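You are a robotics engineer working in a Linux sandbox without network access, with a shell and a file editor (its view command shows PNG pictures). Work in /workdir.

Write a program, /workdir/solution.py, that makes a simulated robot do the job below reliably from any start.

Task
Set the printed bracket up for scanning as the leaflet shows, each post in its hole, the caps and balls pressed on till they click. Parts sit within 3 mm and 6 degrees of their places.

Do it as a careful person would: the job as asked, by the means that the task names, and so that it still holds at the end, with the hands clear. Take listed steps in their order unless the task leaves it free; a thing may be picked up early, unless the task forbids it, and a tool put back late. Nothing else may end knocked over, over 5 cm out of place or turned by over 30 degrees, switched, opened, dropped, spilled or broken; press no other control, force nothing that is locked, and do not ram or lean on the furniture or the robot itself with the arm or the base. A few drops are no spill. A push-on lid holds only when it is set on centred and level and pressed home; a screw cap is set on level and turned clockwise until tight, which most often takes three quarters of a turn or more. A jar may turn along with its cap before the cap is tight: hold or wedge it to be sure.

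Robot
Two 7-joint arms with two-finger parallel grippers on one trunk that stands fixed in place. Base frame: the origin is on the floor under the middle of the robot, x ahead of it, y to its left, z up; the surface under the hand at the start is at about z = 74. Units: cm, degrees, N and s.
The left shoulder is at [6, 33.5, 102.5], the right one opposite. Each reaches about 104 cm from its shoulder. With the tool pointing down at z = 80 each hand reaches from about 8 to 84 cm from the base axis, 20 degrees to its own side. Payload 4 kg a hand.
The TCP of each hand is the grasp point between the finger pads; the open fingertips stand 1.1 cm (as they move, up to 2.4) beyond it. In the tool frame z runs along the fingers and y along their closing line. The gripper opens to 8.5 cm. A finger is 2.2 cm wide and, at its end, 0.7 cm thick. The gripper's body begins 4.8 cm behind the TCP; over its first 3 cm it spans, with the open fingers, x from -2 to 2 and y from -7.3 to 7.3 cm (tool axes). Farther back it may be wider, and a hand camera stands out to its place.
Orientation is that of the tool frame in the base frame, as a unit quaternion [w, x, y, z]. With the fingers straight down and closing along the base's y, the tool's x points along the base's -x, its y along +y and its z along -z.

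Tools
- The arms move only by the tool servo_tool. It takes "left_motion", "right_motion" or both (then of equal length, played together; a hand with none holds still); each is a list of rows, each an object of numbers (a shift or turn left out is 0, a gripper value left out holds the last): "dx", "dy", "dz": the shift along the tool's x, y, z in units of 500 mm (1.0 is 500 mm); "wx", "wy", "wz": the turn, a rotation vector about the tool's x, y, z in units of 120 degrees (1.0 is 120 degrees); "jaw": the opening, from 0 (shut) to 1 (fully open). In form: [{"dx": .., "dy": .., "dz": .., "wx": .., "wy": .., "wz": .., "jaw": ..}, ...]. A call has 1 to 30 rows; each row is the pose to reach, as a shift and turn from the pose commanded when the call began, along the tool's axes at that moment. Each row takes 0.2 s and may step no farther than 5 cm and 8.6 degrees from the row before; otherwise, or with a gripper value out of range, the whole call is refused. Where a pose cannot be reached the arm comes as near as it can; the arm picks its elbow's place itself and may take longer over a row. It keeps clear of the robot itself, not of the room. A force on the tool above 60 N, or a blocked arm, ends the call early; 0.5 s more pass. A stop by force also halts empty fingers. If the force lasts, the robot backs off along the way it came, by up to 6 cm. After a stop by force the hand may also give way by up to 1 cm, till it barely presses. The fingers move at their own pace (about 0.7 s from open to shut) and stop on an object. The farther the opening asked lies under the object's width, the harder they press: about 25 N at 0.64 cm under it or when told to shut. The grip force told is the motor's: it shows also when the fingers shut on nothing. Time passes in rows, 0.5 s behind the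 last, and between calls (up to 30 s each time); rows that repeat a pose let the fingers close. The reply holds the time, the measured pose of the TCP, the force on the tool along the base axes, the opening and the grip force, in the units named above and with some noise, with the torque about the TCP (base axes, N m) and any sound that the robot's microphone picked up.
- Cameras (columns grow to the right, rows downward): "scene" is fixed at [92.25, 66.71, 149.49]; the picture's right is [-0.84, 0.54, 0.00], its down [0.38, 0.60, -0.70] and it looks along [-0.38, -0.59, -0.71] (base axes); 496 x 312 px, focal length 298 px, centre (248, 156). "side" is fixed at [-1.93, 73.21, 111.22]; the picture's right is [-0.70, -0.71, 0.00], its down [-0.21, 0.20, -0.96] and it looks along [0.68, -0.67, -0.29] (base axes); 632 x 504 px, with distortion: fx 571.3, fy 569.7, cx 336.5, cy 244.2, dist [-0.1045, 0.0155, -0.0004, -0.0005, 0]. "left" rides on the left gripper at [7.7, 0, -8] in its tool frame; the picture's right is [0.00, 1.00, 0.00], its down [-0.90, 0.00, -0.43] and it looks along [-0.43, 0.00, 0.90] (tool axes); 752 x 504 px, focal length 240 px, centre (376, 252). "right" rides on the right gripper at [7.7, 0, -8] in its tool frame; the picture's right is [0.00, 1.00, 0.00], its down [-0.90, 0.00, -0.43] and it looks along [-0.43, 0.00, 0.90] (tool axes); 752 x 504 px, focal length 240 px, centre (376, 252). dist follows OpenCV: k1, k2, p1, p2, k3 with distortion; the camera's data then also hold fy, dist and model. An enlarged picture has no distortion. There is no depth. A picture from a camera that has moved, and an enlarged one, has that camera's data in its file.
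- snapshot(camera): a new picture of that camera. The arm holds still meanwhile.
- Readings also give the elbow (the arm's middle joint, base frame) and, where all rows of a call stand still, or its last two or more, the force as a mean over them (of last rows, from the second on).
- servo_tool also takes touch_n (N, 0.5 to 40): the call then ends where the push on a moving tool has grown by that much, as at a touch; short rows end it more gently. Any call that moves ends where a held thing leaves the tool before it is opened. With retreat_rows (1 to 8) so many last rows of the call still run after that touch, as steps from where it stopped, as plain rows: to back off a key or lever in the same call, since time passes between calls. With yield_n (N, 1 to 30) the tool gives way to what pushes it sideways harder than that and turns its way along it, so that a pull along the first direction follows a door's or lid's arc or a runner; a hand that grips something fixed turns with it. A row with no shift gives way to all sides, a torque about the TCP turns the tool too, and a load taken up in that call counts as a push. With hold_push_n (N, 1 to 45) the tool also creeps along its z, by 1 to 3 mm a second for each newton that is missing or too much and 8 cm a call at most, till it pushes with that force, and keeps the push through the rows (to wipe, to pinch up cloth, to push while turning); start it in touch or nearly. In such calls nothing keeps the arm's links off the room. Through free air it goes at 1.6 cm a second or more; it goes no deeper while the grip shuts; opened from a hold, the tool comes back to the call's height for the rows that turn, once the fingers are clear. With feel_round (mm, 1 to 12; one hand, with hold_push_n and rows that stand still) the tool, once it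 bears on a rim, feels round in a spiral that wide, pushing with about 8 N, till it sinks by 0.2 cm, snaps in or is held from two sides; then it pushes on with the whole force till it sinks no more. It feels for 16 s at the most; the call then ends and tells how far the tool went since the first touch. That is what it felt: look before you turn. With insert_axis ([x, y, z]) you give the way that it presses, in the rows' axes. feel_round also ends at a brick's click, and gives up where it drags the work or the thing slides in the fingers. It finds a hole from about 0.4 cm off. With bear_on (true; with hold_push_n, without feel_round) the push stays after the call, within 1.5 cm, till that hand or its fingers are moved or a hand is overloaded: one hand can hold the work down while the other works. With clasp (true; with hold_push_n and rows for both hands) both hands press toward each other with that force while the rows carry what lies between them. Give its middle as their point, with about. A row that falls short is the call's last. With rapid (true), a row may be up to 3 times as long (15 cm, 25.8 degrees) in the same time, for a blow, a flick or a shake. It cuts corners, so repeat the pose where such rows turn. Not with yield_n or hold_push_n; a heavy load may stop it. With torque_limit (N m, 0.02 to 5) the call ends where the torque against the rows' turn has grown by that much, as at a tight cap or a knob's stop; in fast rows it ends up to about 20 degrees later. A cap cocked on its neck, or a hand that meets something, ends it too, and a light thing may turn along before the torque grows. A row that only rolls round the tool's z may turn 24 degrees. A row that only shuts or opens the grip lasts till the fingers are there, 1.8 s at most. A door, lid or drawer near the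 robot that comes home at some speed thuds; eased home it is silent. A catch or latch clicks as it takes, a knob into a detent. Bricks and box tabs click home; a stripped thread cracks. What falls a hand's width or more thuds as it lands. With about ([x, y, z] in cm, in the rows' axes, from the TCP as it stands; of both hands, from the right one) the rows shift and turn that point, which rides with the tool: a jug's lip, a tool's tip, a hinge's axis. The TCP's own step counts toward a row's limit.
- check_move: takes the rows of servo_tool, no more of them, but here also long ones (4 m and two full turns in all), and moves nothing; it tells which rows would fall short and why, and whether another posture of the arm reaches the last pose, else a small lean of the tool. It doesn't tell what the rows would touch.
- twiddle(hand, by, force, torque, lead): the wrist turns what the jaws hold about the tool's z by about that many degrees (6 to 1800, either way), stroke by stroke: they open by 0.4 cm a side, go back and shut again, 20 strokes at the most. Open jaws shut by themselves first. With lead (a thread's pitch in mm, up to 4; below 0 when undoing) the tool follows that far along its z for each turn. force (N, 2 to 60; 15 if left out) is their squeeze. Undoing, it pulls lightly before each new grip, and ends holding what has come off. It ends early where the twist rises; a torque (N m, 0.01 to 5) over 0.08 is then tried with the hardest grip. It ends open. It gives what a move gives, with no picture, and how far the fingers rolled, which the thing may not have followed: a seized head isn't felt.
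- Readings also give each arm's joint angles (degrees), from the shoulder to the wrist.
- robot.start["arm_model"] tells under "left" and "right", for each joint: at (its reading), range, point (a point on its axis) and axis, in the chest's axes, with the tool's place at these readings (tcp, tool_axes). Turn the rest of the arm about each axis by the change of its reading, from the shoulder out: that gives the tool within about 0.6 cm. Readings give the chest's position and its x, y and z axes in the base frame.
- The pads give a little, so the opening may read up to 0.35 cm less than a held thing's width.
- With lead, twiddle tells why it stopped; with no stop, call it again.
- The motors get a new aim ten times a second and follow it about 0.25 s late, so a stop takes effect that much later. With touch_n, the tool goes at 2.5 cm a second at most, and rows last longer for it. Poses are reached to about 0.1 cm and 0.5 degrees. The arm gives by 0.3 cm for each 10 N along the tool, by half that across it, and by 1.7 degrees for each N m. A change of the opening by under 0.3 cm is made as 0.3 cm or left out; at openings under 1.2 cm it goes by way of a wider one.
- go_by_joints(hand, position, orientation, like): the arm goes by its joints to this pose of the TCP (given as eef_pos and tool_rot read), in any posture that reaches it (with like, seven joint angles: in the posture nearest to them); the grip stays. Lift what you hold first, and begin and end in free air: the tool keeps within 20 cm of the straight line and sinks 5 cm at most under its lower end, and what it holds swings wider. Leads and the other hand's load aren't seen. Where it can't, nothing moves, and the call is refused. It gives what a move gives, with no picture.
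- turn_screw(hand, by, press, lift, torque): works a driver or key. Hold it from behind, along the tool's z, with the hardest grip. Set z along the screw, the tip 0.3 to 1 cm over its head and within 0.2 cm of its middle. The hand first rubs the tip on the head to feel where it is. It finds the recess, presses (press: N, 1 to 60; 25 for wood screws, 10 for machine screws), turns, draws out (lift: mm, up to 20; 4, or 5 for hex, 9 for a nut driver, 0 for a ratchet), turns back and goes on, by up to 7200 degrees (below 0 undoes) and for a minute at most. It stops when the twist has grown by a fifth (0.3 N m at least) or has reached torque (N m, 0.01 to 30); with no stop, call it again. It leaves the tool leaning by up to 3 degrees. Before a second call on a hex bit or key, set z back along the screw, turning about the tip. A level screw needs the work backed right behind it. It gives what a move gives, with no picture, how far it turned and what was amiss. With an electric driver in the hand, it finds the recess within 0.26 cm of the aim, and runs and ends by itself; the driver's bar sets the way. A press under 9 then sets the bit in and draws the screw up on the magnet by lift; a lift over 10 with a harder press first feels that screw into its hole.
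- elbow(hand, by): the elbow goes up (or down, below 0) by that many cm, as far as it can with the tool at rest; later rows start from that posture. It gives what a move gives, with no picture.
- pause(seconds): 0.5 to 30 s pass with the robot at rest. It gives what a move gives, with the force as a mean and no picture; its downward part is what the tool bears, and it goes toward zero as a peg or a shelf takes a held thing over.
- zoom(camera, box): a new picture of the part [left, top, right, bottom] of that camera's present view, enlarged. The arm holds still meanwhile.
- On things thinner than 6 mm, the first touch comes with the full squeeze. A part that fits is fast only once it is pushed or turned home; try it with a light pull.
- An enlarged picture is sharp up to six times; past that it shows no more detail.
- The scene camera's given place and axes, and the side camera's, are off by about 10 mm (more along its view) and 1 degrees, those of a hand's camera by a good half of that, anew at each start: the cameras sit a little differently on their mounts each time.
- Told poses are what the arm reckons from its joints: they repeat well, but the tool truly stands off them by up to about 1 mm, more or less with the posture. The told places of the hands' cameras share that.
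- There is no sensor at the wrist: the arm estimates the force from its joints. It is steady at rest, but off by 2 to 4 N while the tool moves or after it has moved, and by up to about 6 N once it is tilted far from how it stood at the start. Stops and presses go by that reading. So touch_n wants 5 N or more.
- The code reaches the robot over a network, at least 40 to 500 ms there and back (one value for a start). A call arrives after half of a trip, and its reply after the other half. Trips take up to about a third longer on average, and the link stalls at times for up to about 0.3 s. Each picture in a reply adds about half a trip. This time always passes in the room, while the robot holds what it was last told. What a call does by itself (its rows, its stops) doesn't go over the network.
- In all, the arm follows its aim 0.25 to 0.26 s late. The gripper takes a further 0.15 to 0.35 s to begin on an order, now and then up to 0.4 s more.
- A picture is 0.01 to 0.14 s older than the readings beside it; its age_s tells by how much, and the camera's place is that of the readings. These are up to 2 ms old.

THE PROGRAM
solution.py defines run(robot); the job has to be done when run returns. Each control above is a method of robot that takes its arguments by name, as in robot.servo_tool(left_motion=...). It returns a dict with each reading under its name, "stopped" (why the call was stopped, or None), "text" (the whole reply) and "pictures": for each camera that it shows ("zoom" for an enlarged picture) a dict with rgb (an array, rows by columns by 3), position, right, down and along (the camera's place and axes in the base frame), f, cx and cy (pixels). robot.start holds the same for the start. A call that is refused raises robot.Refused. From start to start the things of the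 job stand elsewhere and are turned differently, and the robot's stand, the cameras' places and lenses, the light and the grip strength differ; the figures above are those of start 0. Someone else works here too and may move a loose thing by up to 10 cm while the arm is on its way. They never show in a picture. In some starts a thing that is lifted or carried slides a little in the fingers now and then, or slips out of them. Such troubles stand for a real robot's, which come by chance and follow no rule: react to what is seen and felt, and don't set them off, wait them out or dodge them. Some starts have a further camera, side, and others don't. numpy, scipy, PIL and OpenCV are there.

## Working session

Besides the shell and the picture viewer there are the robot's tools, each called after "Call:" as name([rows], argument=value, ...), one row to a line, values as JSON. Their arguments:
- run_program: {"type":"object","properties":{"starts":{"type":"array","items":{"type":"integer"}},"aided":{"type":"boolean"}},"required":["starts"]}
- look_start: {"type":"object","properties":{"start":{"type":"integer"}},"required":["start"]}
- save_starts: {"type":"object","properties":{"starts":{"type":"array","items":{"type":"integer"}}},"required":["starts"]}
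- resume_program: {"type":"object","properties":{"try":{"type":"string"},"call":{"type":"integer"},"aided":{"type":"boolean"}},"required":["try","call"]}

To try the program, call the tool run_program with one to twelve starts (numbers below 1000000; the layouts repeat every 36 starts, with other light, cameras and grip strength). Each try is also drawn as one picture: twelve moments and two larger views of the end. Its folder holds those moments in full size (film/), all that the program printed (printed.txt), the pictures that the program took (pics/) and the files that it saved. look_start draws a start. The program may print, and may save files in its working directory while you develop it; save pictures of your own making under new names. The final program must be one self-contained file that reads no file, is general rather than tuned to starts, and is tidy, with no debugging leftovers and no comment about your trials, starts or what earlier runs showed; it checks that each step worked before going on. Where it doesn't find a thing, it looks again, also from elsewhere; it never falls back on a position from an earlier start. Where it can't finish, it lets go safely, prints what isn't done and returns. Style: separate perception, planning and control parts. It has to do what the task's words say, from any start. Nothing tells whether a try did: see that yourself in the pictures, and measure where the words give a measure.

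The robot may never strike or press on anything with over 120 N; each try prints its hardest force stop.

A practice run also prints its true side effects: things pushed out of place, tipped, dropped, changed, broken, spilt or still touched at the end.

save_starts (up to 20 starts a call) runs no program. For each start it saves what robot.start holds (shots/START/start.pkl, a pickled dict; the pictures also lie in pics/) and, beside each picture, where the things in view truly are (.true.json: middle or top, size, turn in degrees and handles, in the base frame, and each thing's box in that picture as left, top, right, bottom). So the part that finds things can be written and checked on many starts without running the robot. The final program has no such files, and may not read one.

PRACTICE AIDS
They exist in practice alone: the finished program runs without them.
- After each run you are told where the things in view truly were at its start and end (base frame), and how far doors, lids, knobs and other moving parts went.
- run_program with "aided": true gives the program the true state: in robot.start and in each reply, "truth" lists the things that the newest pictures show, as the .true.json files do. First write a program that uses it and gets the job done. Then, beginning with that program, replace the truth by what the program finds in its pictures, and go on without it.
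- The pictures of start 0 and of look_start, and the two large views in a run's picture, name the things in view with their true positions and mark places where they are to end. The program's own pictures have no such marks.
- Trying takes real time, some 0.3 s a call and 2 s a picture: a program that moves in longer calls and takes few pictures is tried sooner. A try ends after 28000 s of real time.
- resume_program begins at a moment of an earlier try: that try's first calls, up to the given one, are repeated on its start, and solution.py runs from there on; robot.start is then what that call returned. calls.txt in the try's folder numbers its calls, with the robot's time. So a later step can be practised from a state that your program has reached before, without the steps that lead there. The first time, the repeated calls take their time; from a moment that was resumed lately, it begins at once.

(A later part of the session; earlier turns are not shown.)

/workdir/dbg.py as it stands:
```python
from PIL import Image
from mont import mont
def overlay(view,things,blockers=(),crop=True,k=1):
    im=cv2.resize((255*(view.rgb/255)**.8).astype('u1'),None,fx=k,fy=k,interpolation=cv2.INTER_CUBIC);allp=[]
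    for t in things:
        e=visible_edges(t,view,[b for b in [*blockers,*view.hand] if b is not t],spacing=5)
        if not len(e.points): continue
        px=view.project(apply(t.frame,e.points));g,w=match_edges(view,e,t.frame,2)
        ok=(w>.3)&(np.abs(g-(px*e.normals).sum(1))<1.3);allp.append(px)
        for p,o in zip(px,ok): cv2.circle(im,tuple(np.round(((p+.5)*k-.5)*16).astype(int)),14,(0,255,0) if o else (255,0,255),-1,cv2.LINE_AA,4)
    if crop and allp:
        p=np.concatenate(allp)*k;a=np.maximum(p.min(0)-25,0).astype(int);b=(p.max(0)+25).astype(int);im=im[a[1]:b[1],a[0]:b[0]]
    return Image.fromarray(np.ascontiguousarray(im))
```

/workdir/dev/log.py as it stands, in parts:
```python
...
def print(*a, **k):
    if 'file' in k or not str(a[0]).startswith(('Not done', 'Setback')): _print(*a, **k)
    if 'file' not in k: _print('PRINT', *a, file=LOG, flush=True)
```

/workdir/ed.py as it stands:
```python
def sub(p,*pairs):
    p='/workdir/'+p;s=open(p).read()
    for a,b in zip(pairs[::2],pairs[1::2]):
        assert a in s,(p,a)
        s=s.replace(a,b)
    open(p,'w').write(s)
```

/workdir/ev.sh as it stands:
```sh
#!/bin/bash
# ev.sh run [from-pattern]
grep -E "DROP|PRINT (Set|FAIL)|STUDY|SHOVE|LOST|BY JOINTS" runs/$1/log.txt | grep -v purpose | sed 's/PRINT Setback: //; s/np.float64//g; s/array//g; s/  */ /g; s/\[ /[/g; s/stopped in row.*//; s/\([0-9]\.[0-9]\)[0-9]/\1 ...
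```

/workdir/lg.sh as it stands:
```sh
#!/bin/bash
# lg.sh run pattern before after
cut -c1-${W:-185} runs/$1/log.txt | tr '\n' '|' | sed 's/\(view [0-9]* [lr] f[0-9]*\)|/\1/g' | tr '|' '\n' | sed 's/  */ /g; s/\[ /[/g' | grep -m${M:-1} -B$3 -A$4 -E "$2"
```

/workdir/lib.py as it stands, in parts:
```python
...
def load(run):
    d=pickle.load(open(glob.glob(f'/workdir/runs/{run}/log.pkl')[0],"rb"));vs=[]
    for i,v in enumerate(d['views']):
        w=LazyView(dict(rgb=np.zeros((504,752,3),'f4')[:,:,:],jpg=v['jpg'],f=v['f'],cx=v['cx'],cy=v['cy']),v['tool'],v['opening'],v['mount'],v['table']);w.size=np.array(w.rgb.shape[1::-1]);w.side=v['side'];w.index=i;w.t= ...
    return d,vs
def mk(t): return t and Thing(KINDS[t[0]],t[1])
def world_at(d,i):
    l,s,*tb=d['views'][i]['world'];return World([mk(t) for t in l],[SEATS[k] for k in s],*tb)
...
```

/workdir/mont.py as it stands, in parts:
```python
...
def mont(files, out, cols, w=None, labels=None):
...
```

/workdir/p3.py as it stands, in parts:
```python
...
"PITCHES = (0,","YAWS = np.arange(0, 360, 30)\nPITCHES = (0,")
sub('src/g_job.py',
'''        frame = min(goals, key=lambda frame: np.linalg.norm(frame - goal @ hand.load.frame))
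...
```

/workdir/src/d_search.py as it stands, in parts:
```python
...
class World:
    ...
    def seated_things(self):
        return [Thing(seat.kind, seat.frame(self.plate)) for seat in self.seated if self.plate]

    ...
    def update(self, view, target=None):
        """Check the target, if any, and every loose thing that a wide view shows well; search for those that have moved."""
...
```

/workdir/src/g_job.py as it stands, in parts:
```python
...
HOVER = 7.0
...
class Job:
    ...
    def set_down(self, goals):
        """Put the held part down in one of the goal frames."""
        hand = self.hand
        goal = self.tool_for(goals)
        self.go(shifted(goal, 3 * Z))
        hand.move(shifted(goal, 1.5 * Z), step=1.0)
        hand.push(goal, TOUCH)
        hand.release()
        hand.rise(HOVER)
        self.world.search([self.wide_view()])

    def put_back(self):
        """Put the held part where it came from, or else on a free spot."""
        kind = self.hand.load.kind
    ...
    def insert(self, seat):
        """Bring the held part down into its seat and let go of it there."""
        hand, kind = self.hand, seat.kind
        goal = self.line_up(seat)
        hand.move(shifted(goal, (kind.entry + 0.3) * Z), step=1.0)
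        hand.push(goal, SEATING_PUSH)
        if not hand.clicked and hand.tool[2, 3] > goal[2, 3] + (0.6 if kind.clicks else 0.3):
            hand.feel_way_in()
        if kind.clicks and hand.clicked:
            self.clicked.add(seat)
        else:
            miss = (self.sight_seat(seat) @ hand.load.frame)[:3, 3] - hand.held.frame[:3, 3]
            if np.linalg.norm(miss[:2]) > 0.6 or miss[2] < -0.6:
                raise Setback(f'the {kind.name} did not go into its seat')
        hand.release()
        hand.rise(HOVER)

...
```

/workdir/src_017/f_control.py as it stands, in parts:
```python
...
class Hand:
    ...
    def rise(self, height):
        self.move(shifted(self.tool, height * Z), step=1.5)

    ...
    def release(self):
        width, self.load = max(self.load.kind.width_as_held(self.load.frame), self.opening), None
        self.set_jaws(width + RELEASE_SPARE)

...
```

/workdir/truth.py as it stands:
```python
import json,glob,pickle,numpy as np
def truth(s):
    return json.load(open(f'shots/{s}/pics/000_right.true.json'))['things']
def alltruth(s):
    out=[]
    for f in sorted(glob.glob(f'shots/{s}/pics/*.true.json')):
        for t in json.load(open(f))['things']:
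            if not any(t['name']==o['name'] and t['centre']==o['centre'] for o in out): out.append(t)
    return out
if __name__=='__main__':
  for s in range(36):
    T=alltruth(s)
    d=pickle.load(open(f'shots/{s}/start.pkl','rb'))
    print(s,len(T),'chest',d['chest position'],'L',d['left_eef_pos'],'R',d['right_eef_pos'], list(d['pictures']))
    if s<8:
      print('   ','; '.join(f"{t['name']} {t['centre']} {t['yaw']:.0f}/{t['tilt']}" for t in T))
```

Call:
run_program(starts=[54,22,23,24,25,26])

```text
start 54: the program ran to its end; ended at 939 s after 531 calls; force stops 0; side effects: none; picture: runs/018_start54/film.png
truly, at the start (base frame, cm): hole plate middle [68.3, 7.8, 75.0], turned -98.0 degrees; rest post middle [79.1, 31.8, 76.1], turned -127.0 degrees; rest post middle [70.0, 35.8, 76.1], turned -101.0 degrees; rest post middle [45.2, 5.7, 76.1], turned -50.0 degrees; clamp post middle [72.3, 25.3, 76.9], turned 97.0 degrees; clamp post middle [45.8, 36.8, 76.9], turned -29.0 degrees; printed bracket middle [42.8, 18.9, 75.7], turned 53.0 degrees; clamp strap middle [48.4, -8.4, 74.5], turned -134.0 degrees; long stem middle [56.3, -19.2, 79.2], turned -92.0 degrees; long stem middle [56.0, -28.4, 79.2], turned -92.0 degrees; short stem middle [70.7, -11.6, 76.5], turned -59.0 degrees; target drum middle [76.1, -32.1, 75.9], turned 133.0 degrees; clamp cap middle [84.6, 34.5, 74.8], turned -68.0 degrees; clamp cap middle [58.4, 43.2, 74.8], turned -128.0 degrees; reference ball middle [82.4, -24.9, 75.3], turned -152.0 degrees; reference ball middle [67.0, -34.3, 75.3], turned 84.0 degrees
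truly, at the end (base frame, cm): hole plate middle [68.3, 7.8, 75.0], turned -98.0 degrees; rest post middle [74.6, 7.0, 76.9], turned -135.0 degrees; rest post middle [66.8, 12.2, 76.9], turned -109.0 degrees; rest post middle [65.7, 3.9, 76.9], turned -28.0 degrees; clamp post middle [71.0, 11.7, 77.7], turned 90.0 degrees; clamp post middle [69.9, 3.3, 77.7], turned -173.0 degrees; printed bracket middle [70.3, 7.6, 79.5], turned -97.0 degrees; clamp strap middle [70.5, 7.5, 79.1], turned -97.0 degrees; long stem middle [75.7, 15.3, 79.4], turned -54.0 degrees; long stem middle [65.2, -0.3, 79.4], turned -69.0 degrees; short stem middle [62.7, 12.8, 77.3], turned -96.0 degrees; target drum middle [73.5, -1.4, 76.7], turned 140.0 degrees; clamp cap middle [69.9, 3.3, 80.4], turned -88.0 degrees; clamp cap middle [71.0, 11.7, 80.4], turned -167.0 degrees; reference ball middle [82.4, -24.9, 75.3], turned -152.0 degrees; reference ball middle [62.7, 12.8, 80.8], turned 174.0 degrees
14 of 16 parts are on their seats.
real 1414

start 22: the program ran to its end; ended at 654 s after 343 calls; force stops 0; side effects: none; picture: runs/018_start22/film.png
truly, at the start (base frame, cm): hole plate middle [58.6, -7.5, 75.0], turned 173.0 degrees; rest post middle [47.1, 9.9, 76.1], turned 124.0 degrees; rest post middle [71.6, 30.8, 76.1], turned 14.0 degrees; rest post middle [74.9, -3.5, 76.1], turned 129.0 degrees; clamp post middle [67.2, 43.0, 76.9], turned 1.0 degrees; clamp post middle [68.2, 7.6, 76.9], turned -175.0 degrees; printed bracket middle [69.4, 19.3, 75.7], turned -75.0 degrees; clamp strap middle [70.0, -25.0, 74.5], turned 176.0 degrees; long stem middle [50.3, -28.3, 79.2], turned -97.0 degrees; long stem middle [49.3, -37.4, 79.2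], turned -97.0 degrees; short stem middle [73.0, -33.9, 76.5], turned -96.0 degrees; target drum middle [63.5, -40.7, 75.9], turned 79.0 degrees; clamp cap middle [42.2, 19.6, 74.8], turned 177.0 degrees; clamp cap middle [50.6, 32.5, 74.8], turned 33.0 degrees; reference ball middle [51.8, -21.6, 75.3], turned 123.0 degrees; reference ball middle [35.1, -26.8, 75.3], turned 90.0 degrees
truly, at the end (base frame, cm): hole plate middle [58.6, -7.5, 75.0], turned 173.0 degrees; rest post middle [63.1, -5.9, 76.9], turned 87.0 degrees; rest post middle [54.7, -4.8, 76.9], turned -8.0 degrees; rest post middle [57.9, -13.7, 76.9], turned -178.0 degrees; clamp post middle [54.2, -9.0, 77.7], turned -52.0 degrees; clamp post middle [62.6, -10.1, 77.7], turned 179.0 degrees; printed bracket middle [58.4, -9.4, 79.5], turned 173.0 degrees; clamp strap middle [58.4, -9.6, 79.1], turned 173.0 degrees; long stem middle [50.6, -4.3, 79.4], turned -73.0 degrees; long stem middle [66.1, -14.8, 79.4], turned -72.0 degrees; short stem middle [63.6, -1.7, 77.3], turned -27.0 degrees; target drum middle [49.5, -12.6, 76.7], turned 116.0 degrees; clamp cap middle [54.2, -9.1, 80.6], turned 109.0 degrees; clamp cap middle [62.6, -10.1, 80.4], turned 75.0 degrees; reference ball middle [63.6, -1.7, 80.8], turned 157.0 degrees; reference ball middle [50.6, -4.3, 85.0], turned 158.0 degrees
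Not sure: step 5, a cap was pressed on, but no click was heard.
16 of 16 parts are on their seats.
real 968

start 23: the program ran to its end; ended at 617 s after 330 calls; force stops 0; side effects: none; picture: runs/018_start23/film.png
truly, at the start (base frame, cm): hole plate middle [45.1, -0.7, 75.0], turned -45.0 degrees; rest post middle [79.5, 19.1, 76.1], turned -60.0 degrees; rest post middle [55.1, 35.2, 76.1], turned 14.0 degrees; rest post middle [55.8, 44.1, 76.1], turned 5.0 degrees; clamp post middle [67.3, 6.7, 76.9], turned -157.0 degrees; clamp post middle [63.3, -1.0, 76.9], turned -76.0 degrees; printed bracket middle [68.5, 23.9, 75.7], turned -80.0 degrees; clamp strap middle [73.8, -2.0, 74.5], turned -119.0 degrees; long stem middle [55.8, -22.3, 79.2], turned -88.0 degrees; long stem middle [56.1, -31.5, 79.2], turned -88.0 degrees; short stem middle [38.4, -19.4, 76.5], turned 63.0 degrees; target drum middle [70.0, -18.6, 75.9], turned 50.0 degrees; clamp cap middle [76.4, 38.0, 74.8], turned -20.0 degrees; clamp cap middle [65.1, 34.0, 74.8], turned -108.0 degrees; reference ball middle [78.4, 12.7, 75.3], turned 50.0 degrees; reference ball middle [74.3, -23.9, 75.3], turned 168.0 degrees
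truly, at the end (base frame, cm): hole plate middle [45.1, -0.7, 75.0], turned -45.0 degrees; rest post middle [49.6, 3.8, 76.9], turned 0.0 degrees; rest post middle [46.6, -5.1, 76.9], turned -16.0 degrees; rest post middle [40.7, 0.8, 76.9], turned -25.0 degrees; clamp post middle [49.6, -2.2, 77.7], turned -172.0 degrees; clamp post middle [43.6, 3.8, 77.7], turned -91.0 degrees; printed bracket middle [46.6, 0.7, 79.5], turned -45.0 degrees; clamp strap middle [46.7, 0.9, 79.1], turned -45.0 degrees; long stem middle [49.6, -8.1, 79.4], turned -73.0 degrees; long stem middle [43.6, 9.7, 79.4], turned -29.0 degrees; short stem middle [37.7, -2.1, 77.3], turned 63.0 degrees; target drum middle [55.5, -2.1, 76.7], turned 95.0 degrees; clamp cap middle [49.6, -2.2, 80.4], turned -80.0 degrees; clamp cap middle [43.6, 3.8, 80.4], turned -153.0 degrees; reference ball middle [37.7, -2.1, 80.8], turned 46.0 degrees; reference ball middle [43.6, 9.7, 85.0], turned -151.0 degrees
16 of 16 parts are on their seats.
real 905

start 24: the program ran to its end; ended at 651 s after 343 calls; force stops 0; side effects: none; picture: runs/018_start24/film.png
truly, at the start (base frame, cm): hole plate middle [66.5, -15.0, 75.0], turned -90.0 degrees; rest post middle [47.7, -4.0, 76.1], turned 11.0 degrees; rest post middle [87.5, 19.6, 76.1], turned 6.0 degrees; rest post middle [59.2, 30.7, 76.1], turned 106.0 degrees; clamp post middle [52.9, -14.3, 76.9], turned 87.0 degrees; clamp post middle [54.3, -24.3, 76.9], turned -88.0 degrees; printed bracket middle [74.6, 7.6, 75.7], turned 41.0 degrees; clamp strap middle [70.7, -45.0, 74.5], turned 16.0 degrees; long stem middle [48.1, -23.7, 79.2], turned -102.0 degrees; long stem middle [46.2, -32.7, 79.2], turned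 -102.0 degrees; short stem middle [53.3, -4.2, 76.5], turned -32.0 degrees; target drum middle [90.1, -35.4, 75.9], turned 122.0 degrees; clamp cap middle [48.1, 8.8, 74.8], turned 34.0 degrees; clamp cap middle [68.2, 20.8, 74.8], turned -73.0 degrees; reference ball middle [46.8, -8.6, 75.3], turned 104.0 degrees; reference ball middle [69.7, -33.1, 75.3], turned 175.0 degrees
truly, at the end (base frame, cm): hole plate middle [66.5, -15.0, 75.0], turned -90.0 degrees; rest post middle [64.4, -10.8, 76.9], turned -33.0 degrees; rest post middle [72.8, -15.0, 76.9], turned -24.0 degrees; rest post middle [64.4, -19.2, 76.9], turned 122.0 degrees; clamp post middle [68.6, -10.8, 77.7], turned 72.0 degrees; clamp post middle [68.6, -19.2, 77.7], turned -103.0 degrees; printed bracket middle [68.5, -15.0, 79.5], turned -90.0 degrees; clamp strap middle [68.6, -15.0, 79.1], turned 90.0 degrees; long stem middle [72.8, -6.6, 79.4], turned -26.0 degrees; long stem middle [64.4, -23.4, 79.4], turned -102.0 degrees; short stem middle [60.2, -10.8, 77.3], turned -122.0 degrees; target drum middle [72.8, -23.3, 76.7], turned -147.0 degrees; clamp cap middle [68.6, -10.8, 80.4], turned -10.0 degrees; clamp cap middle [68.6, -19.2, 80.4], turned -146.0 degrees; reference ball middle [60.2, -10.8, 80.8], turned 164.0 degrees; reference ball middle [72.8, -6.6, 85.0], turned 143.0 degrees
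16 of 16 parts are on their seats.
real 956

start 25: the program ran to its end; ended at 640 s after 341 calls; force stops 0; side effects: none; picture: runs/018_start25/film.png
truly, at the start (base frame, cm): hole plate middle [61.5, -10.2, 75.0], turned -88.0 degrees; rest post middle [37.3, 3.4, 76.1], turned 23.0 degrees; rest post middle [71.8, 8.5, 76.1], turned 83.0 degrees; rest post middle [64.9, 15.6, 76.1], turned -50.0 degrees; clamp post middle [37.9, 12.1, 76.9], turned 173.0 degrees; clamp post middle [58.5, 4.8, 76.9], turned -111.0 degrees; printed bracket middle [51.0, 34.4, 75.7], turned 107.0 degrees; clamp strap middle [35.1, -41.2, 74.5], turned -95.0 degrees; long stem middle [52.1, -29.3, 79.2], turned -92.0 degrees; long stem middle [51.8, -38.5, 79.2], turned -92.0 degrees; short stem middle [68.8, -41.7, 76.5], turned -40.0 degrees; target drum middle [41.1, -7.3, 75.9], turned -168.0 degrees; clamp cap middle [66.8, 7.8, 74.8], turned 113.0 degrees; clamp cap middle [80.2, 23.9, 74.8], turned -167.0 degrees; reference ball middle [79.6, -33.3, 75.3], turned 76.0 degrees; reference ball middle [64.1, -27.2, 75.3], turned 122.0 degrees
truly, at the end (base frame, cm): hole plate middle [61.5, -10.2, 75.0], turned -88.0 degrees; rest post middle [67.8, -10.1, 76.9], turned -124.0 degrees; rest post middle [59.5, -14.5, 76.9], turned 54.0 degrees; rest post middle [59.3, -6.1, 76.9], turned -61.0 degrees; clamp post middle [63.7, -14.4, 77.7], turned 115.0 degrees; clamp post middle [63.5, -6.0, 77.7], turned -142.0 degrees; printed bracket middle [63.5, -10.1, 79.5], turned -89.0 degrees; clamp strap middle [63.6, -10.2, 79.1], turned -89.0 degrees; long stem middle [59.6, -18.7, 79.4], turned -90.0 degrees; long stem middle [67.5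, -1.7, 79.4], turned -60.0 degrees; short stem middle [55.1, -6.2, 77.3], turned -9.0 degrees; target drum middle [68.1, -18.5, 76.7], turned 164.0 degrees; clamp cap middle [63.5, -6.0, 80.4], turned 132.0 degrees; clamp cap middle [63.7, -14.4, 80.4], turned 164.0 degrees; reference ball middle [67.5, -1.7, 85.0], turned 163.0 degrees; reference ball middle [59.6, -18.7, 85.0], turned 125.0 degrees
16 of 16 parts are on their seats.
real 966

start 26: the program ran to its end; ended at 724 s after 372 calls; force stops 0; side effects: none; picture: runs/018_start26/film.png
truly, at the start (base frame, cm): hole plate middle [70.3, 8.2, 75.0], turned -96.0 degrees; rest post middle [74.1, 24.4, 76.1], turned 53.0 degrees; rest post middle [48.0, 7.0, 76.1], turned -127.0 degrees; rest post middle [57.9, 50.5, 76.1], turned 125.0 degrees; clamp post middle [56.4, 13.0, 76.9], turned -108.0 degrees; clamp post middle [67.5, 43.0, 76.9], turned 162.0 degrees; printed bracket middle [78.6, 43.0, 75.7], turned -54.0 degrees; clamp strap middle [45.7, -33.8, 74.5], turned 92.0 degrees; long stem middle [58.3, -18.5, 79.2], turned -92.0 degrees; long stem middle [57.9, -27.7, 79.2], turned -92.0 degrees; short stem middle [71.5, -24.8, 76.5], turned 101.0 degrees; target drum middle [52.1, -11.8, 75.9], turned 79.0 degrees; clamp cap middle [84.5, 31.2, 74.8], turned 31.0 degrees; clamp cap middle [69.1, 23.5, 74.8], turned -179.0 degrees; reference ball middle [69.0, -34.1, 75.3], turned 115.0 degrees; reference ball middle [76.8, -28.2, 75.3], turned 139.0 degrees
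truly, at the end (base frame, cm): hole plate middle [70.3, 8.2, 75.0], turned -96.0 degrees; rest post middle [67.8, 4.2, 76.9], turned 47.0 degrees; rest post middle [76.6, 7.6, 76.9], turned 150.0 degrees; rest post middle [68.7, 12.6, 76.9], turned 112.0 degrees; clamp post middle [72.0, 3.8, 77.7], turned -144.0 degrees; clamp post middle [72.9, 12.2, 77.7], turned 157.0 degrees; printed bracket middle [72.3, 7.9, 79.5], turned -96.0 degrees; clamp strap middle [72.4, 8.0, 79.1], turned 84.0 degrees; long stem middle [67.4, 0.0, 79.4], turned -68.0 degrees; long stem middle [77.4, 15.9, 79.4], turned -38.0 degrees; short stem middle [64.5, 13.0, 77.3], turned 66.0 degrees; target drum middle [75.8, -0.8, 76.7], turned -151.0 degrees; clamp cap middle [72.0, 3.8, 80.4], turned -1.0 degrees; clamp cap middle [72.9, 12.2, 80.6], turned 175.0 degrees; reference ball middle [64.5, 13.0, 80.8], turned 162.0 degrees; reference ball middle [77.4, 15.9, 85.0], turned -170.0 degrees
Not sure: step 5, a cap was pressed on, but no click was heard.
16 of 16 parts are on their seats.
real 1061
```

```bash
cd /workdir && for s in 54 22 23 24 25 26; do echo -n "$s: "; ./ev.sh 018_start$s | cut -c1-900; done; W=150 ./lg.sh 018_start22 "SEAT 9" 42 0 | grep -E "cap|SEAT|touch_n': (14|36)|feel|aim|n[0-9] at" | tail -24
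```

```text
54: the ball does not stay lined up.;the ball does not stay lined up.;the ball does not stay lined up.;the ball does not stay lined up.;the ball does not stay lined up.; BY JOINTS right [43.8 -19.1 98. ] [18.6 16.7 -1.3 99.4 0. 63.8 70.4]; STUDY ball [43.8 -24.1 75.4 ] 76 -> [(([43.8, -24.1, 75.1]), 81)] 0.8; BY JOINTS right [66.7 -25.1 98. ] [6.9 43.4 -0.5 54.1 0.3 80.2 172.7]; STUDY ball [82.7 -24.7 75.4 ] 76 -> [(([82.8, -24.7, 75.4 ]), 76)] 0.8; STUDY ball [47.0 0.0 75.4 ] 76 -> [(([47.0, 0.0, 75.2]), 81)] 0.8;the ball does not stay lined up.;the ball does not stay lined up.;the ball does not stay lined up.;the ball does not stay lined up.;the ball does not stay lined up.;
22: 
23: 
24: the ball is not between the fingers.; STUDY ball [45.8 -9.3 75.4 ] 76 -> [(([45.9, -9.3, 75.3]), 76)] 0.8;
25: the rest post is not between the fingers.; STUDY rest post [71.8 8.5 76.1 ] 0 -> [(([71.8, 8.5, 76.0]), 0)] 0.8;
26:  BY JOINTS right [46.9 -0.9 83.8] [17.7 44.5 -5.1 90. -33. 54.5 119.2];
 t356 r n21 {'touch_n': 36.0} at[62.53 -10.15 83.63] e[0.65 0.19 3.32] r0.5 w0.0 g29.9 F[-2.1, -1.1, 4.1] heard: snap stopped in row 19 : TOUCH
 t358 r n3 at[62.51 -10.05 86.66] e[0. 0.03 -0.03] r0.3 w4.2 g0.1 F[-0.8, -0.4, -0.5]
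 on seat cap [-0.01 0. -0.03] rot[0.18 0.1 0.01] sup0.81/0.19
SEAT 8 cap #0 real 523
 view 69 l f1442 refind cap [42.16 19.62 74.8 ] [0.06 -0.02 -0. ] rot[0. 0. 0.] merit0.83/0.83
 view 70 l f240 t368 l n2 at[42.33 19.43 82.4 ] e[-0.05 -0.01 0.05] r0.4 w4.0 g0.1 F[1.1, 0.7, 2.6]
 view 71 l f1092 refind cap [42.22 19.6 74.8 ] [-0.04 0.05 0.01] rot[0. 0. 0.] merit0.79/0.78
 t373 l n4 at[42.42 19.49 76.83] e[0. -0.01 0. ] r0.0 w2.2 g39.6 F[-0.3, -1.1, 2.3]
 t375 l n4 at[42.38 19.49 79.82] e[-0.04 0. -0.01] r0.0 w2.2 g39.8 F[0.8, 0.2, 0.6]
 view 73 l f680 in hand cap [0. 0. -0.01] rot[0.05 -0.59 0.01] sup0.89/0.93/0.77/0.93/0.91
 t381 l n3 at[54.08 -9.34 83.92] e[0.01 -0.03 -0.01] r0.2 w2.2 g39.9 F[1.2, 1.9, 1.5]
 t384 l n15 {'touch_n': 14.0} at[54.1 -9.26 82.62] e[0.27 -0.17 1.7 ] r0.7 w2.2 g39.3 F[2.6, 1.1, 2.2] stopped in row 14 : TOUCH
 view 74 l f794 in hand cap [0.01 0. -0.01] rot[0.08 0.01 -0.06] sup0.92/0.86/0.87/0.85/0.08
 t386 l n4 at[54.14 -9.3 82.53] e[0.04 -0.04 -0.09] r0.6 w3.08 g0.1 F[1.7, 1.4, 0.3] heard: snap
 t388 l n6 at[54.15 -9.29 89.58] e[0.01 0.01 0.05] r0.1 w3.08 g0.0 F[0.4, 1.6, -1.3]
 on seat cap [0.06 0.04 -0.03] rot[-0. -0.27 0.01] sup0.70/0.18
 t391 l n6 at[54.09 -9.08 86.71] e[-0.08 -0.03 0.03] r0.3 w0.0 g32.3 F[1.2, 1.8, 2.5]
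 t392 l n4 at[54.21 -9.03 84.41] e[0.04 0.02 -0.07] r0.3 w0.0 g32.0 F[1.2, -0.3, 2.8]
 t396 l n20 {'touch_n': 36.0} at[54.23 -9.08 83.75] e[0.55 -0.46 3.34] r0.6 w0.0 g31.7 F[1.0, 1.7, 3.4] stopped in row 19 : TOUCH
 t398 l n2 at[54.08 -9.02 84.42] e[-0.09 0.03 -0.06] r0.4 w0.0 g31.7 F[0.2, 0.3, 0.0]
 t402 l n20 {'touch_n': 36.0} at[54.21 -9.12 83.73] e[0.53 -0.5 3.31] r0.8 w0.0 g32.2 F[-0.4, 1.1, 4.2] stopped in row 18 : TOUCH
 t403 l n3 at[54.22 -9.07 86.64] e[0.05 -0.02 -0.04] r0.9 w4.2 g0.0 F[0.6, 0.2, -0.2]
 on seat cap [0.06 0.04 -0.03] rot[0.1 -0.23 -0.03] sup0.76/0.17
SEAT 9 target drum #0 real 598
```

```bash
cd /workdir && W=170 ./lg.sh 018_start26 "SEAT 7" 0 75 | grep -E "on seat|in hand|SEAT|touch_n': (14|36)|feel|way" | head -24; grep -h "touch_n': 36" runs/01[348]*/log.txt | sed 's/  */ /g; s/\[ /[/g' | awk '{print}' | cut -c1-190 | sed "s/{'touch_n': 36.0} //; s/stopped in row/row/" | tail -22
```

```text
SEAT 7 cap #0 real 388
 way left cost0.2 tilt10 at[68.98 23.35 76.85] open4.0 
 view 65 l f813 in hand cap [-0.01 0. 0.01] rot[0.12 -0.23 0.11] sup0.94/0.89/0.89/0.90/0.91
 t299 l n14 {'touch_n': 14.0} at[72.62 12.01 82.51] e[0.25 -0.1 1.51] r0.9 w2.19 g29.8 F[0.4, 0.6, 3.1] stopped in row 14 : TOUCH
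 view 66 l f861 in hand cap [0. -0. -0.01] rot[0.15 0.06 0. ] sup0.93/0.87/0.86/0.76/0.70
 on seat cap [-0.02 -0.01 0.01] rot[-0.09 0.13 -0.06] sup0.89/0.89
 t311 l n20 {'touch_n': 36.0} at[72.96 12.19 83.8 ] e[0.73 -0.18 3.4 ] r0.7 w0.0 g24.1 F[0.1, 1.8, 3.7] stopped in row 20 : TOUCH
 t317 l n20 {'touch_n': 36.0} at[72.87 12.22 83.79] e[0.66 -0.16 3.48] r0.7 w0.0 g24.3 F[-1.6, 0.9, 2.0] stopped in row 20 : TOUCH
 on seat cap [-0.02 -0.04 0.04] rot[-0.11 -0.05 -0.01] sup0.83/0.68
SEAT 8 cap #0 real 469
 way left cost1.1 tilt20 at[84.13 31.14 76.93] open4.0 
 view 73 l f880 in hand cap [0. 0. 0.01] rot[0.05 -0.25 -0.07] sup0.96/0.91/0.89/0.87/0.84
 t338 l n14 {'touch_n': 14.0} at[71.7 3.78 83.28] e[0.34 -0.18 2.1 ] r0.6 w2.19 g29.5 F[-0.5, 0.3, -1.6] stopped in row 11 : TOUCH
 t341 l n3 {'hold_push_n': 14, 'feel_round': 3} at[71.86 3.74 82.65] e[0.16 -0.04 -0.63] r0.5 w2.19 g30.1 F[-0.6, 2.0, 0.2] the left tool went since the first touch:
 view 74 l f856 in hand cap [-0.04 -0. 0.02] rot[0.18 -1.96 -0.06] sup0.90/0.65/0.64/0.70/0.61
 on seat cap [-0.08 0.01 0. ] rot[0.12 0.19 -0.01] sup0.79/0.84
 t354 l n20 {'touch_n': 36.0} at[72.56 3.77 83.77] e[0.56 -0.3 3.2 ] r1.8 w0.0 g20.3 F[-3.9, 2.2, 33.5] heard: snap
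 on seat cap [-0.05 0. 0. ] rot[-0.18 0.16 0.01] sup0.86/0.83
SEAT 9 target drum #0 real 541
 way right cost1.3 tilt20 at[51.89 -11.49 78.17] open4.8 
 view 81 r f765 in hand target drum [0.01 0.08 -0. ] rot[0.08 0.15 0.05] sup0.96/0.83/0.83/0.83/0.83
 t387 r n15 {'touch_n': 14.0} at[75.61 -1.28 79.88] e[0.3 0.13 2.25] r0.3 w2.99 g29.8 F[0.2, 0.8, -0.8] stopped in row 11 : TOUCH
 t390 r n3 {'hold_push_n': 14, 'feel_round': 3} at[75.62 -1.33 78.9 ] e[0.01 -0.05 -0.98] r0.9 w2.99 g29.9 F[-0.9, -0.2, 0.4] the right tool went since the first touc
 t679 l n21 at[77.97 15.2 89.33] e[0.56 -0.15 3.29] r1.9 w0.0 g26.6 F[-2.0, 1.6, 33.1] heard: snap
 t411 l n20 at[50.76 -12.61 83.67] e[0.49 -0.49 3.26] r0.6 w0.0 g27.4 F[-0.8, 1.0, 3.2] heard: snap row 20 : TOUCH
 t607 r n20 at[59.1 -13.53 84.98] e[0.65 0.28 3.21] r0.8 w0.0 g24.0 F[-2.8, 0.3, 1.3] heard: snap row 20 : TOUCH
 t810 r n20 at[46.15 -16.28 89.18] e[0.7 0.32 3.27] r0.4 w0.0 g27.9 F[-1.5, -0.8, 1.0] heard: snap row 15 : TOUCH
 t356 r n21 at[62.53 -10.15 83.63] e[0.65 0.19 3.32] r0.5 w0.0 g29.9 F[-2.1, -1.1, 4.1] heard: snap row 19 : TOUCH
 t396 l n20 at[54.23 -9.08 83.75] e[0.55 -0.46 3.34] r0.6 w0.0 g31.7 F[1.0, 1.7, 3.4] row 19 : TOUCH
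 t402 l n20 at[54.21 -9.12 83.73] e[0.53 -0.5 3.31] r0.8 w0.0 g32.2 F[-0.4, 1.1, 4.2] row 18 : TOUCH
 t548 r n20 at[63.44 -1.7 84.94] e[0.53 0.4 3.14] r0.9 w0.0 g29.6 F[-0.1, -0.7, 0.8] heard: snap row 20 : TOUCH
 t338 l n20 at[49.52 -2.09 83.64] e[0.48 -0.38 3.26] r0.5 w0.0 g28.7 F[-0.3, -0.2, 3.1] heard: snap row 18 : TOUCH
 t526 r n20 at[49.55 -8.1 89.13] e[0.58 0.35 3.14] r0.9 w0.0 g29.1 F[0.2, 1.3, 3.3] heard: snap row 17 : TOUCH
 t635 r n20 at[73.23 -6.06 89.42] e[0.57 0.31 3.19] r0.9 w0.0 g19.9 F[0.2, 1.9, 2.2] heard: snap row 20 : TOUCH
 t387 l n20 at[63.49 -6.03 83.63] e[0.57 -0.39 3.18] r0.6 w0.0 g33.9 F[-0.3, 2.2, 3.8] heard: snap row 20 : TOUCH
 t431 r n20 at[63.71 -14.49 83.65] e[0.65 0.13 3.29] r0.7 w0.0 g31.8 F[0.4, -1.6, 2.3] heard: snap row 19 : TOUCH
 t602 r n20 at[59.66 -18.64 89.17] e[0.67 0.13 3.15] r1.1 w0.0 g32.7 F[1.4, -1.1, 0.9] heard: snap row 19 : TOUCH
 t311 l n20 at[72.96 12.19 83.8 ] e[0.73 -0.18 3.4 ] r0.7 w0.0 g24.1 F[0.1, 1.8, 3.7] row 20 : TOUCH
 t317 l n20 at[72.87 12.22 83.79] e[0.66 -0.16 3.48] r0.7 w0.0 g24.3 F[-1.6, 0.9, 2.0] row 20 : TOUCH
 t354 l n20 at[72.56 3.77 83.77] e[0.56 -0.3 3.2 ] r1.8 w0.0 g20.3 F[-3.9, 2.2, 33.5] heard: snap
 t542 l n20 at[64.61 13.08 84.97] e[0.67 -0.22 3.14] r0.5 w0.0 g20.1 F[-0.6, 1.5, 2.3] heard: snap row 20 : TOUCH
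 t705 l n21 at[77.87 15.82 89.32] e[0.48 -0.19 3.22] r1.8 w0.0 g20.5 F[-3.3, 2.1, 33.7] heard: snap
 t316 l n20 at[71.08 11.65 83.68] e[0.74 -0.22 3.29] r0.9 w0.0 g23.6 F[-1.3, -0.9, 2.4] heard: snap row 20 : TOUCH
 t357 l n20 at[69.84 3.33 83.67] e[0.57 -0.23 3.24] r0.7 w0.0 g22.9 F[-1.7, 0.9, 2.8] heard: snap row 20 : TOUCH
 t547 l n21 at[62.73 12.83 84.99] e[0.72 -0.22 3.35] r0.7 w0.0 g23.8 F[-0.9, -0.3, 3.0] heard: snap row 19 : TOUCH
```

```bash
cd /workdir && ls runs/018_start22 runs/018_start22/film | head -30; grep -nE "^ *(1[4-9][0-9]) " runs/018_start22/calls.txt | head -0; awk '{print}' runs/018_start22/calls.txt | cut -c1-150 | sed -n '1,3p'; grep -nE "38[0-9]\.|39[0-9]\.|40[0-3]\." runs/018_start22/calls.txt | cut -c1-120; grep -nE " (29[6-9]|30[0-9]|31[0-9])\.[0-9]" runs/018_start26/calls.txt | cut -c1-120; grep -h "Not sure" runs/01*/log.txt | wc -l;  grep -c "heard: snap" runs/018*/log.txt; grep -hE "heard" runs/01[3-8]*/log.txt | grep -v "touch_n\|hold_push" | sed 's/  */ /g' | grep -v thud | cut -c1-150 | head
```

```text
runs/018_start22:
calls.txt
film
film.png
log.pkl
log.txt
pics
printed.txt
solution.py

runs/018_start22/film:
00_0s.png
01_30s.png
02_61s.png
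03_106s.png
04_135s.png
05_177s.png
06_223s.png
07_281s.png
08_356s.png
09_449s.png
10_559s.png
11_654s.png
1 8.6 s servo_tool
2 11.6 s servo_tool
3 11.7 s snapshot
185:185 380.7 s servo_tool
186:186 384.1 s servo_tool
187:187 384.2 s zoom
188:188 386.2 s servo_tool
189:189 388.0 s servo_tool
190:190 388.1 s zoom
191:191 390.7 s servo_tool
192:192 392.1 s servo_tool
193:193 396.5 s servo_tool
194:194 397.5 s servo_tool
195:195 401.7 s servo_tool
196:196 402.9 s servo_tool
197:197 403.0 s zoom
157:157 298.8 s servo_tool
158:158 298.9 s zoom
159:159 300.7 s servo_tool
160:160 302.5 s servo_tool
161:161 302.6 s zoom
162:162 305.2 s servo_tool
163:163 306.6 s servo_tool
164:164 311.3 s servo_tool
165:165 312.4 s servo_tool
166:166 317.4 s servo_tool
167:167 318.6 s servo_tool
168:168 318.9 s zoom
4
runs/018_start22/log.txt:5
runs/018_start23/log.txt:5
runs/018_start24/log.txt:5
runs/018_start25/log.txt:5
runs/018_start26/log.txt:5
runs/018_start54/log.txt:3
 t386 l n4 at[54.14 -9.3 82.53] e[ 0.04 -0.04 -0.09] r0.6 w3.08 g0.1 F[1.7, 1.4, 0.3] heard: snap
PRINT Not sure: step 5, a cap was pressed on, but no click was heard.
 t301 l n4 at[72.6 12.03 82.47] e[-0.02 0.02 -0.04] r0.6 w3.08 g0.0 F[-0.1, 2.1, -0.6] heard: snap
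PRINT Not sure: step 5, a cap was pressed on, but no click was heard.
```

```bash
cd /workdir && cat > solution.py <<'E'
import numpy as np
from scipy.spatial.transform import Rotation
def run(robot):
    R=dict(robot.start)
    def note(tag,r):
        R.update(r)
        extra=[l for l in r['text'].split('\n') if not l.startswith(('t:','left','right','chest'))]
        print(tag,r['t'],r['left_eef_pos'],r['left_width'],r['left_ft_force'],extra)
    def truth():
        r=robot.snapshot(camera='left')
        print('   ',[(t['name'],t.get('centre') or t.get('middle')) for t in r['truth'] if 'cap' in t['name']], r['text'].partition('heard')[2][:40])
    def move(dz,jaw=None,n=4,**o):
        w,x,y,z=R['left_tool_rot'];M=Rotation.from_quat([x,y,z,w]).as_matrix()
        rows=[]
        for k in range(n):
            d=M.T@np.array([0,0,dz*(k+1)/n])/50
            rows.append(dict(dx=d[0],dy=d[1],dz=d[2]))
        if jaw is not None: rows[0]['jaw']=jaw/8.52
        note(f'move {dz} {jaw}',robot.servo_tool(left_motion=rows+rows[-1:]*2,**o))
    print(robot.start['text'][-300:])
    truth()
    note('pause',robot.pause(seconds=1))
    truth()
    move(0,3.1);truth()
    move(0,0);truth()
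    for i in range(4): move(0.25);truth()
E
```

```text
(no output)
```

Call:
resume_program(try="018_start22", call=186, aided=true)

```text
start 22: the program ran to its end; ended at 399 s after 15 calls; force stops 0; side effects: sc knob is still touched; picture: runs/019_start22/film.png
truly, at the start (base frame, cm): hole plate middle [58.6, -7.5, 75.0], turned 173.0 degrees; rest post middle [47.1, 9.9, 76.1], turned 124.0 degrees; rest post middle [71.6, 30.8, 76.1], turned 14.0 degrees; rest post middle [74.9, -3.5, 76.1], turned 129.0 degrees; clamp post middle [67.2, 43.0, 76.9], turned 1.0 degrees; clamp post middle [68.2, 7.6, 76.9], turned -175.0 degrees; printed bracket middle [69.4, 19.3, 75.7], turned -75.0 degrees; clamp strap middle [70.0, -25.0, 74.5], turned 176.0 degrees; long stem middle [50.3, -28.3, 79.2], turned -97.0 degrees; long stem middle [49.3, -37.4, 79.2], turned -97.0 degrees; short stem middle [73.0, -33.9, 76.5], turned -96.0 degrees; target drum middle [63.5, -40.7, 75.9], turned 79.0 degrees; clamp cap middle [42.2, 19.6, 74.8], turned 177.0 degrees; clamp cap middle [50.6, 32.5, 74.8], turned 33.0 degrees; reference ball middle [51.8, -21.6, 75.3], turned 123.0 degrees; reference ball middle [35.1, -26.8, 75.3], turned 90.0 degrees
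truly, at the end (base frame, cm): hole plate middle [58.6, -7.5, 75.0], turned 173.0 degrees; rest post middle [63.1, -5.9, 76.9], turned 87.0 degrees; rest post middle [54.7, -4.8, 76.9], turned -8.0 degrees; rest post middle [57.9, -13.7, 76.9], turned -178.0 degrees; clamp post middle [54.3, -9.0, 78.7], turned -52.0 degrees; clamp post middle [62.6, -10.1, 78.2], turned 179.0 degrees; printed bracket middle [58.4, -9.4, 79.5], turned 173.0 degrees; clamp strap middle [58.5, -9.6, 79.9], turned 173.0 degrees; long stem middle [50.3, -28.3, 79.2], turned -97.0 degrees; long stem middle [49.3, -37.4, 79.2], turned -97.0 degrees; short stem middle [73.0, -33.9, 76.5], turned -96.0 degrees; target drum middle [63.5, -40.7, 75.9], turned 79.0 degrees; clamp cap middle [54.3, -9.1, 81.5], turned 109.0 degrees; clamp cap middle [62.7, -10.1, 80.9], turned 75.0 degrees; reference ball middle [51.8, -21.6, 75.3], turned 123.0 degrees; reference ball middle [35.1, -26.8, 75.3], turned 90.0 degrees
bout the tool's z of: [130.0, -260.0]
chest position: [0.01, 0.01, 102.47]
chest axes: [[1.0, 0.0, 0.0], [0.0, 1.0, 0.0], [0.0, 0.0, 1.0]]
stopped in row 14 (left hand): the force on the tool changed by as much as was asked; the commanded pose now lies on the row's line, as far along as the tool got
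    [('clamp cap', [54.2, -9.1, 80.6]), ('clamp cap', [62.6, -10.1, 80.4])] 
pause 385.8 [54.1, -9.28, 82.61] 2.2 [2.6, 0.5, 3.3] []
    [('clamp cap', [54.2, -9.1, 80.6]), ('clamp cap', [62.6, -10.1, 80.4])] 
move 0 3.1 388.2 [54.12, -9.31, 82.57] 3.08 [2.0, 0.4, 0.0] ['heard: snap']
    [('clamp cap', [54.2, -9.1, 80.6]), ('clamp cap', [62.6, -10.1, 80.4])] 
move 0 0 390.7 [54.11, -9.31, 82.57] 2.2 [2.0, 0.4, 0.2] []
    [('clamp cap', [54.2, -9.1, 80.6]), ('clamp cap', [62.6, -10.1, 80.4])] 
move 0.25 None 392.6 [54.1, -9.28, 82.74] 2.2 [2.1, 0.3, -2.3] []
    [('clamp cap', [54.2, -9.1, 80.8]), ('clamp cap', [62.6, -10.1, 80.5])] 
move 0.25 None 394.6 [54.14, -9.32, 83.03] 2.2 [2.9, -0.4, -3.3] []
    [('clamp cap', [54.2, -9.1, 81.0]), ('clamp cap', [62.7, -10.1, 80.5])] 
move 0.25 None 396.5 [54.16, -9.31, 83.2] 2.2 [3.6, 0.5, -4.9] []
    [('clamp cap', [54.3, -9.1, 81.2]), ('clamp cap', [62.7, -10.1, 80.6])] 
move 0.25 None 398.5 [54.17, -9.29, 83.54] 2.2 [2.2, -0.1, -3.7] []
    [('clamp cap', [54.3, -9.1, 81.5]), ('clamp cap', [62.7, -10.1, 80.9])]
```

```bash
cd /workdir && python - <<'E'
from ed import sub
sub('src/g_job.py',
"""        if kind.clicks and hand.clicked:
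            self.clicked.add(seat)
        else:
            miss""","""        if not (kind.clicks and hand.clicked):
            miss""",
"""        hand.release()
        hand.rise(HOVER)

    def check_seat""","""        hand.release()
        hand.rise(HOVER)
        if kind.clicks and hand.clicked:
            self.clicked.add(seat)

    def check_seat""")
E
W=200 ./lg.sh 018_start54 "SEAT 14" 0 34
```

```text
SEAT 14 ball #0 real 830
 way right cost4.3 tilt30 at[43.5 -23.66 76.87] open4.6 
 t553 l n20 at[37.88 51.89 102.09] e[-0.12 -0.11 0.09] r0.4 w4.8 g0.1 F[-0.7, -1.8, -0.6]
 t562 r n35 at[43.47 -23.73 83.86] e[-0.03 -0.07 -0.01] r0.5 w4.61 g0.0 F[-1.2, -1.2, -0.5]
 view 113 r f1432 refind ball [43.4 -24.28 75.41] [0.02 -0.03 -0. ] rot[0. 0. -0.17] merit0.80/0.80
 view 114 r f240 t564 r n2 at[43.47 -23.62 82.37] e[-0.05 0.07 0.01] r0.3 w4.61 g0.1 F[-1.0, 0.3, 0.2]
 t567 r n4 {'touch_n': 8.0} at[43.55 -23.71 76.85] e[0.03 -0.02 -0.01] r0.3 w4.61 g0.1 F[-0.9, 0.3, 1.3]
 view 115 r f910 refind ball [43.42 -24.3 75.4 ] [-0.02 0.02 -0.01] rot[-0. 0. -4.85] merit0.73/0.73
 t569 r n4 at[43.6 -23.71 76.89] e[0.05 0. 0.04] r0.4 w2.76 g29.4 F[-1.3, 0.1, 1.0]
 t571 r n4 at[43.58 -23.7 79.87] e[-0.02 0.01 -0.02] r0.0 w2.76 g29.0 F[-1.3, -0.4, -0.5]
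 t576 r n22 at[65.31 -1.53 89.17] e[0.03 0. -0.04] r0.3 w2.76 g28.8 F[-0.9, 0.5, -2.4]
 view 116 r f240 refind hole plate [68.33 7.83 75.98] [0.02 0.01 -0.01] rot[0. 0. -0.03] merit0.57/0.56
 view 117 r f555 in hand ball [0.02 0.01 0.02] rot[2.52 -0.5 -3.41] sup0.79/0.80/0.18/0.43/0.14
 plate [-0. 0. -0.] rot[0.01 0.01 0.04] sup0.96
 t579 r n7 at[64.98 -1.45 89.26] e[-0.04 0.06 0.02] r0.3 w2.76 g28.5 F[0.5, 0.2, -1.6]
 view 118 r f240 refind hole plate [68.36 7.84 75.97] [-0.1 -0.93 -0.01] rot[0. -0. -0.04] merit0.51/0.51
 view 119 r f520 in hand ball [0. -0. 0.] rot[-0.01 -0.47 0.04] sup0.71/0.75/0.17/0.73/0.28
 plate [-0.08 -0.49 -0.02] rot[-0. -0.01 -0.07] sup0.56
 t581 r n6 at[65.28 -2.47 89.26] e[0.02 -0.05 0.01] r0.2 w2.76 g28.9 F[0.5, -1.0, -2.5]
 view 120 r f240 refind hole plate [68.26 6.91 75.96] [-0.03 -0.03 -0. ] rot[0. 0. 0.02] merit0.57/0.57
 view 121 r f555 in hand ball [-0. 0. -0.] rot[0.08 -0.17 -0.14] sup0.74/0.76/0.17/0.76/0.29
 plate [0.13 0.93 0.03] rot[0. 0.01 0.06] sup0.93
 t584 r n4 at[65.17 -2.39 89.28] e[-0.06 0.06 0.03] r0.4 w2.76 g29.4 F[0.9, -0.4, -2.7]
 view 122 r f240 refind hole plate [68.22 6.88 75.96] [-0.01 0.04 0. ] rot[0. 0. -0.02] merit0.58/0.58
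 view 123 r f554 in hand ball [-0. -0. -0.] rot[-0.26 -0.24 -0.16] sup0.74/0.78/0.17/0.74/0.31
 plate [0.14 0.91 0.05] rot[0.01 0. 0.08] sup0.94
PRINT Setback: the ball does not stay lined up.
SEAT 14 ball #1 real 875
 t586 r n5 at[65.23 -2.43 93.94] e[0.06 -0.04 -0.06] r0.0 w2.76 g28.8 F[0.4, -0.2, -2.1]
 view 124 r f240 t588 r n4 at[65.21 -2.42 89.23] e[-0. -0.02 -0.03] r0.1 w2.76 g27.9 F[0.2, -0.1, -1.7]
 view 125 r f240 refind hole plate [68.22 6.93 75.96] [0.03 -0.06 -0. ] rot[-0. 0. 0.04] merit0.58/0.58
 view 126 r f555 in hand ball [-0. 0. 0.] rot[0.08 -0.03 -0.1 ] sup0.81/0.82/0.20/0.78/0.25
 plate [0.12 0.92 0. ] rot[-0. 0.01 -0. ] sup0.94
 t590 r n4 at[65.22 -2.44 89.3 ] e[-0.03 0.02 0.05] r0.2 w2.76 g28.5 F[-1.7, -0.6, -2.6]
 view 127 r f240 refind hole plate [68.24 6.87 75.96] [-0.01 0.04 0.01] rot[-0. -0. 0.05] merit0.57/0.57
```

```bash
cd /workdir && python -c "
from lib import *
d,vs=load('018_start54');ims=[]
for i in (116,120):
    W=world_at(d,i);v=vs[i]
    th=[mk(e[3] or e[2]) for e in d['events'] if e[1]==i]
    ims.append(overlay(v,th,W.seated_things(),k=2))
mont(ims,'v/a.png',2,640)
"; grep -h "refind hole plate" runs/018*/log.txt | sed 's/.*\] \[/[/; s/rot.*merit/ /' | python -c "
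import sys,re,numpy as np
a=np.array([[float(x) for x in re.findall(r'-?\d+\.\d*',l)] for l in sys.stdin if 'GONE' not in l])
print(len(a),np.percentile(np.hypot(a[:,0],a[:,1]),[50,90,97,100]),np.percentile(a[:,3],[0,5,50,95]))"
```

```text
139 [0.05       0.09879086 0.13005903 0.93536089] [0.44 0.54 0.79 0.91]
```

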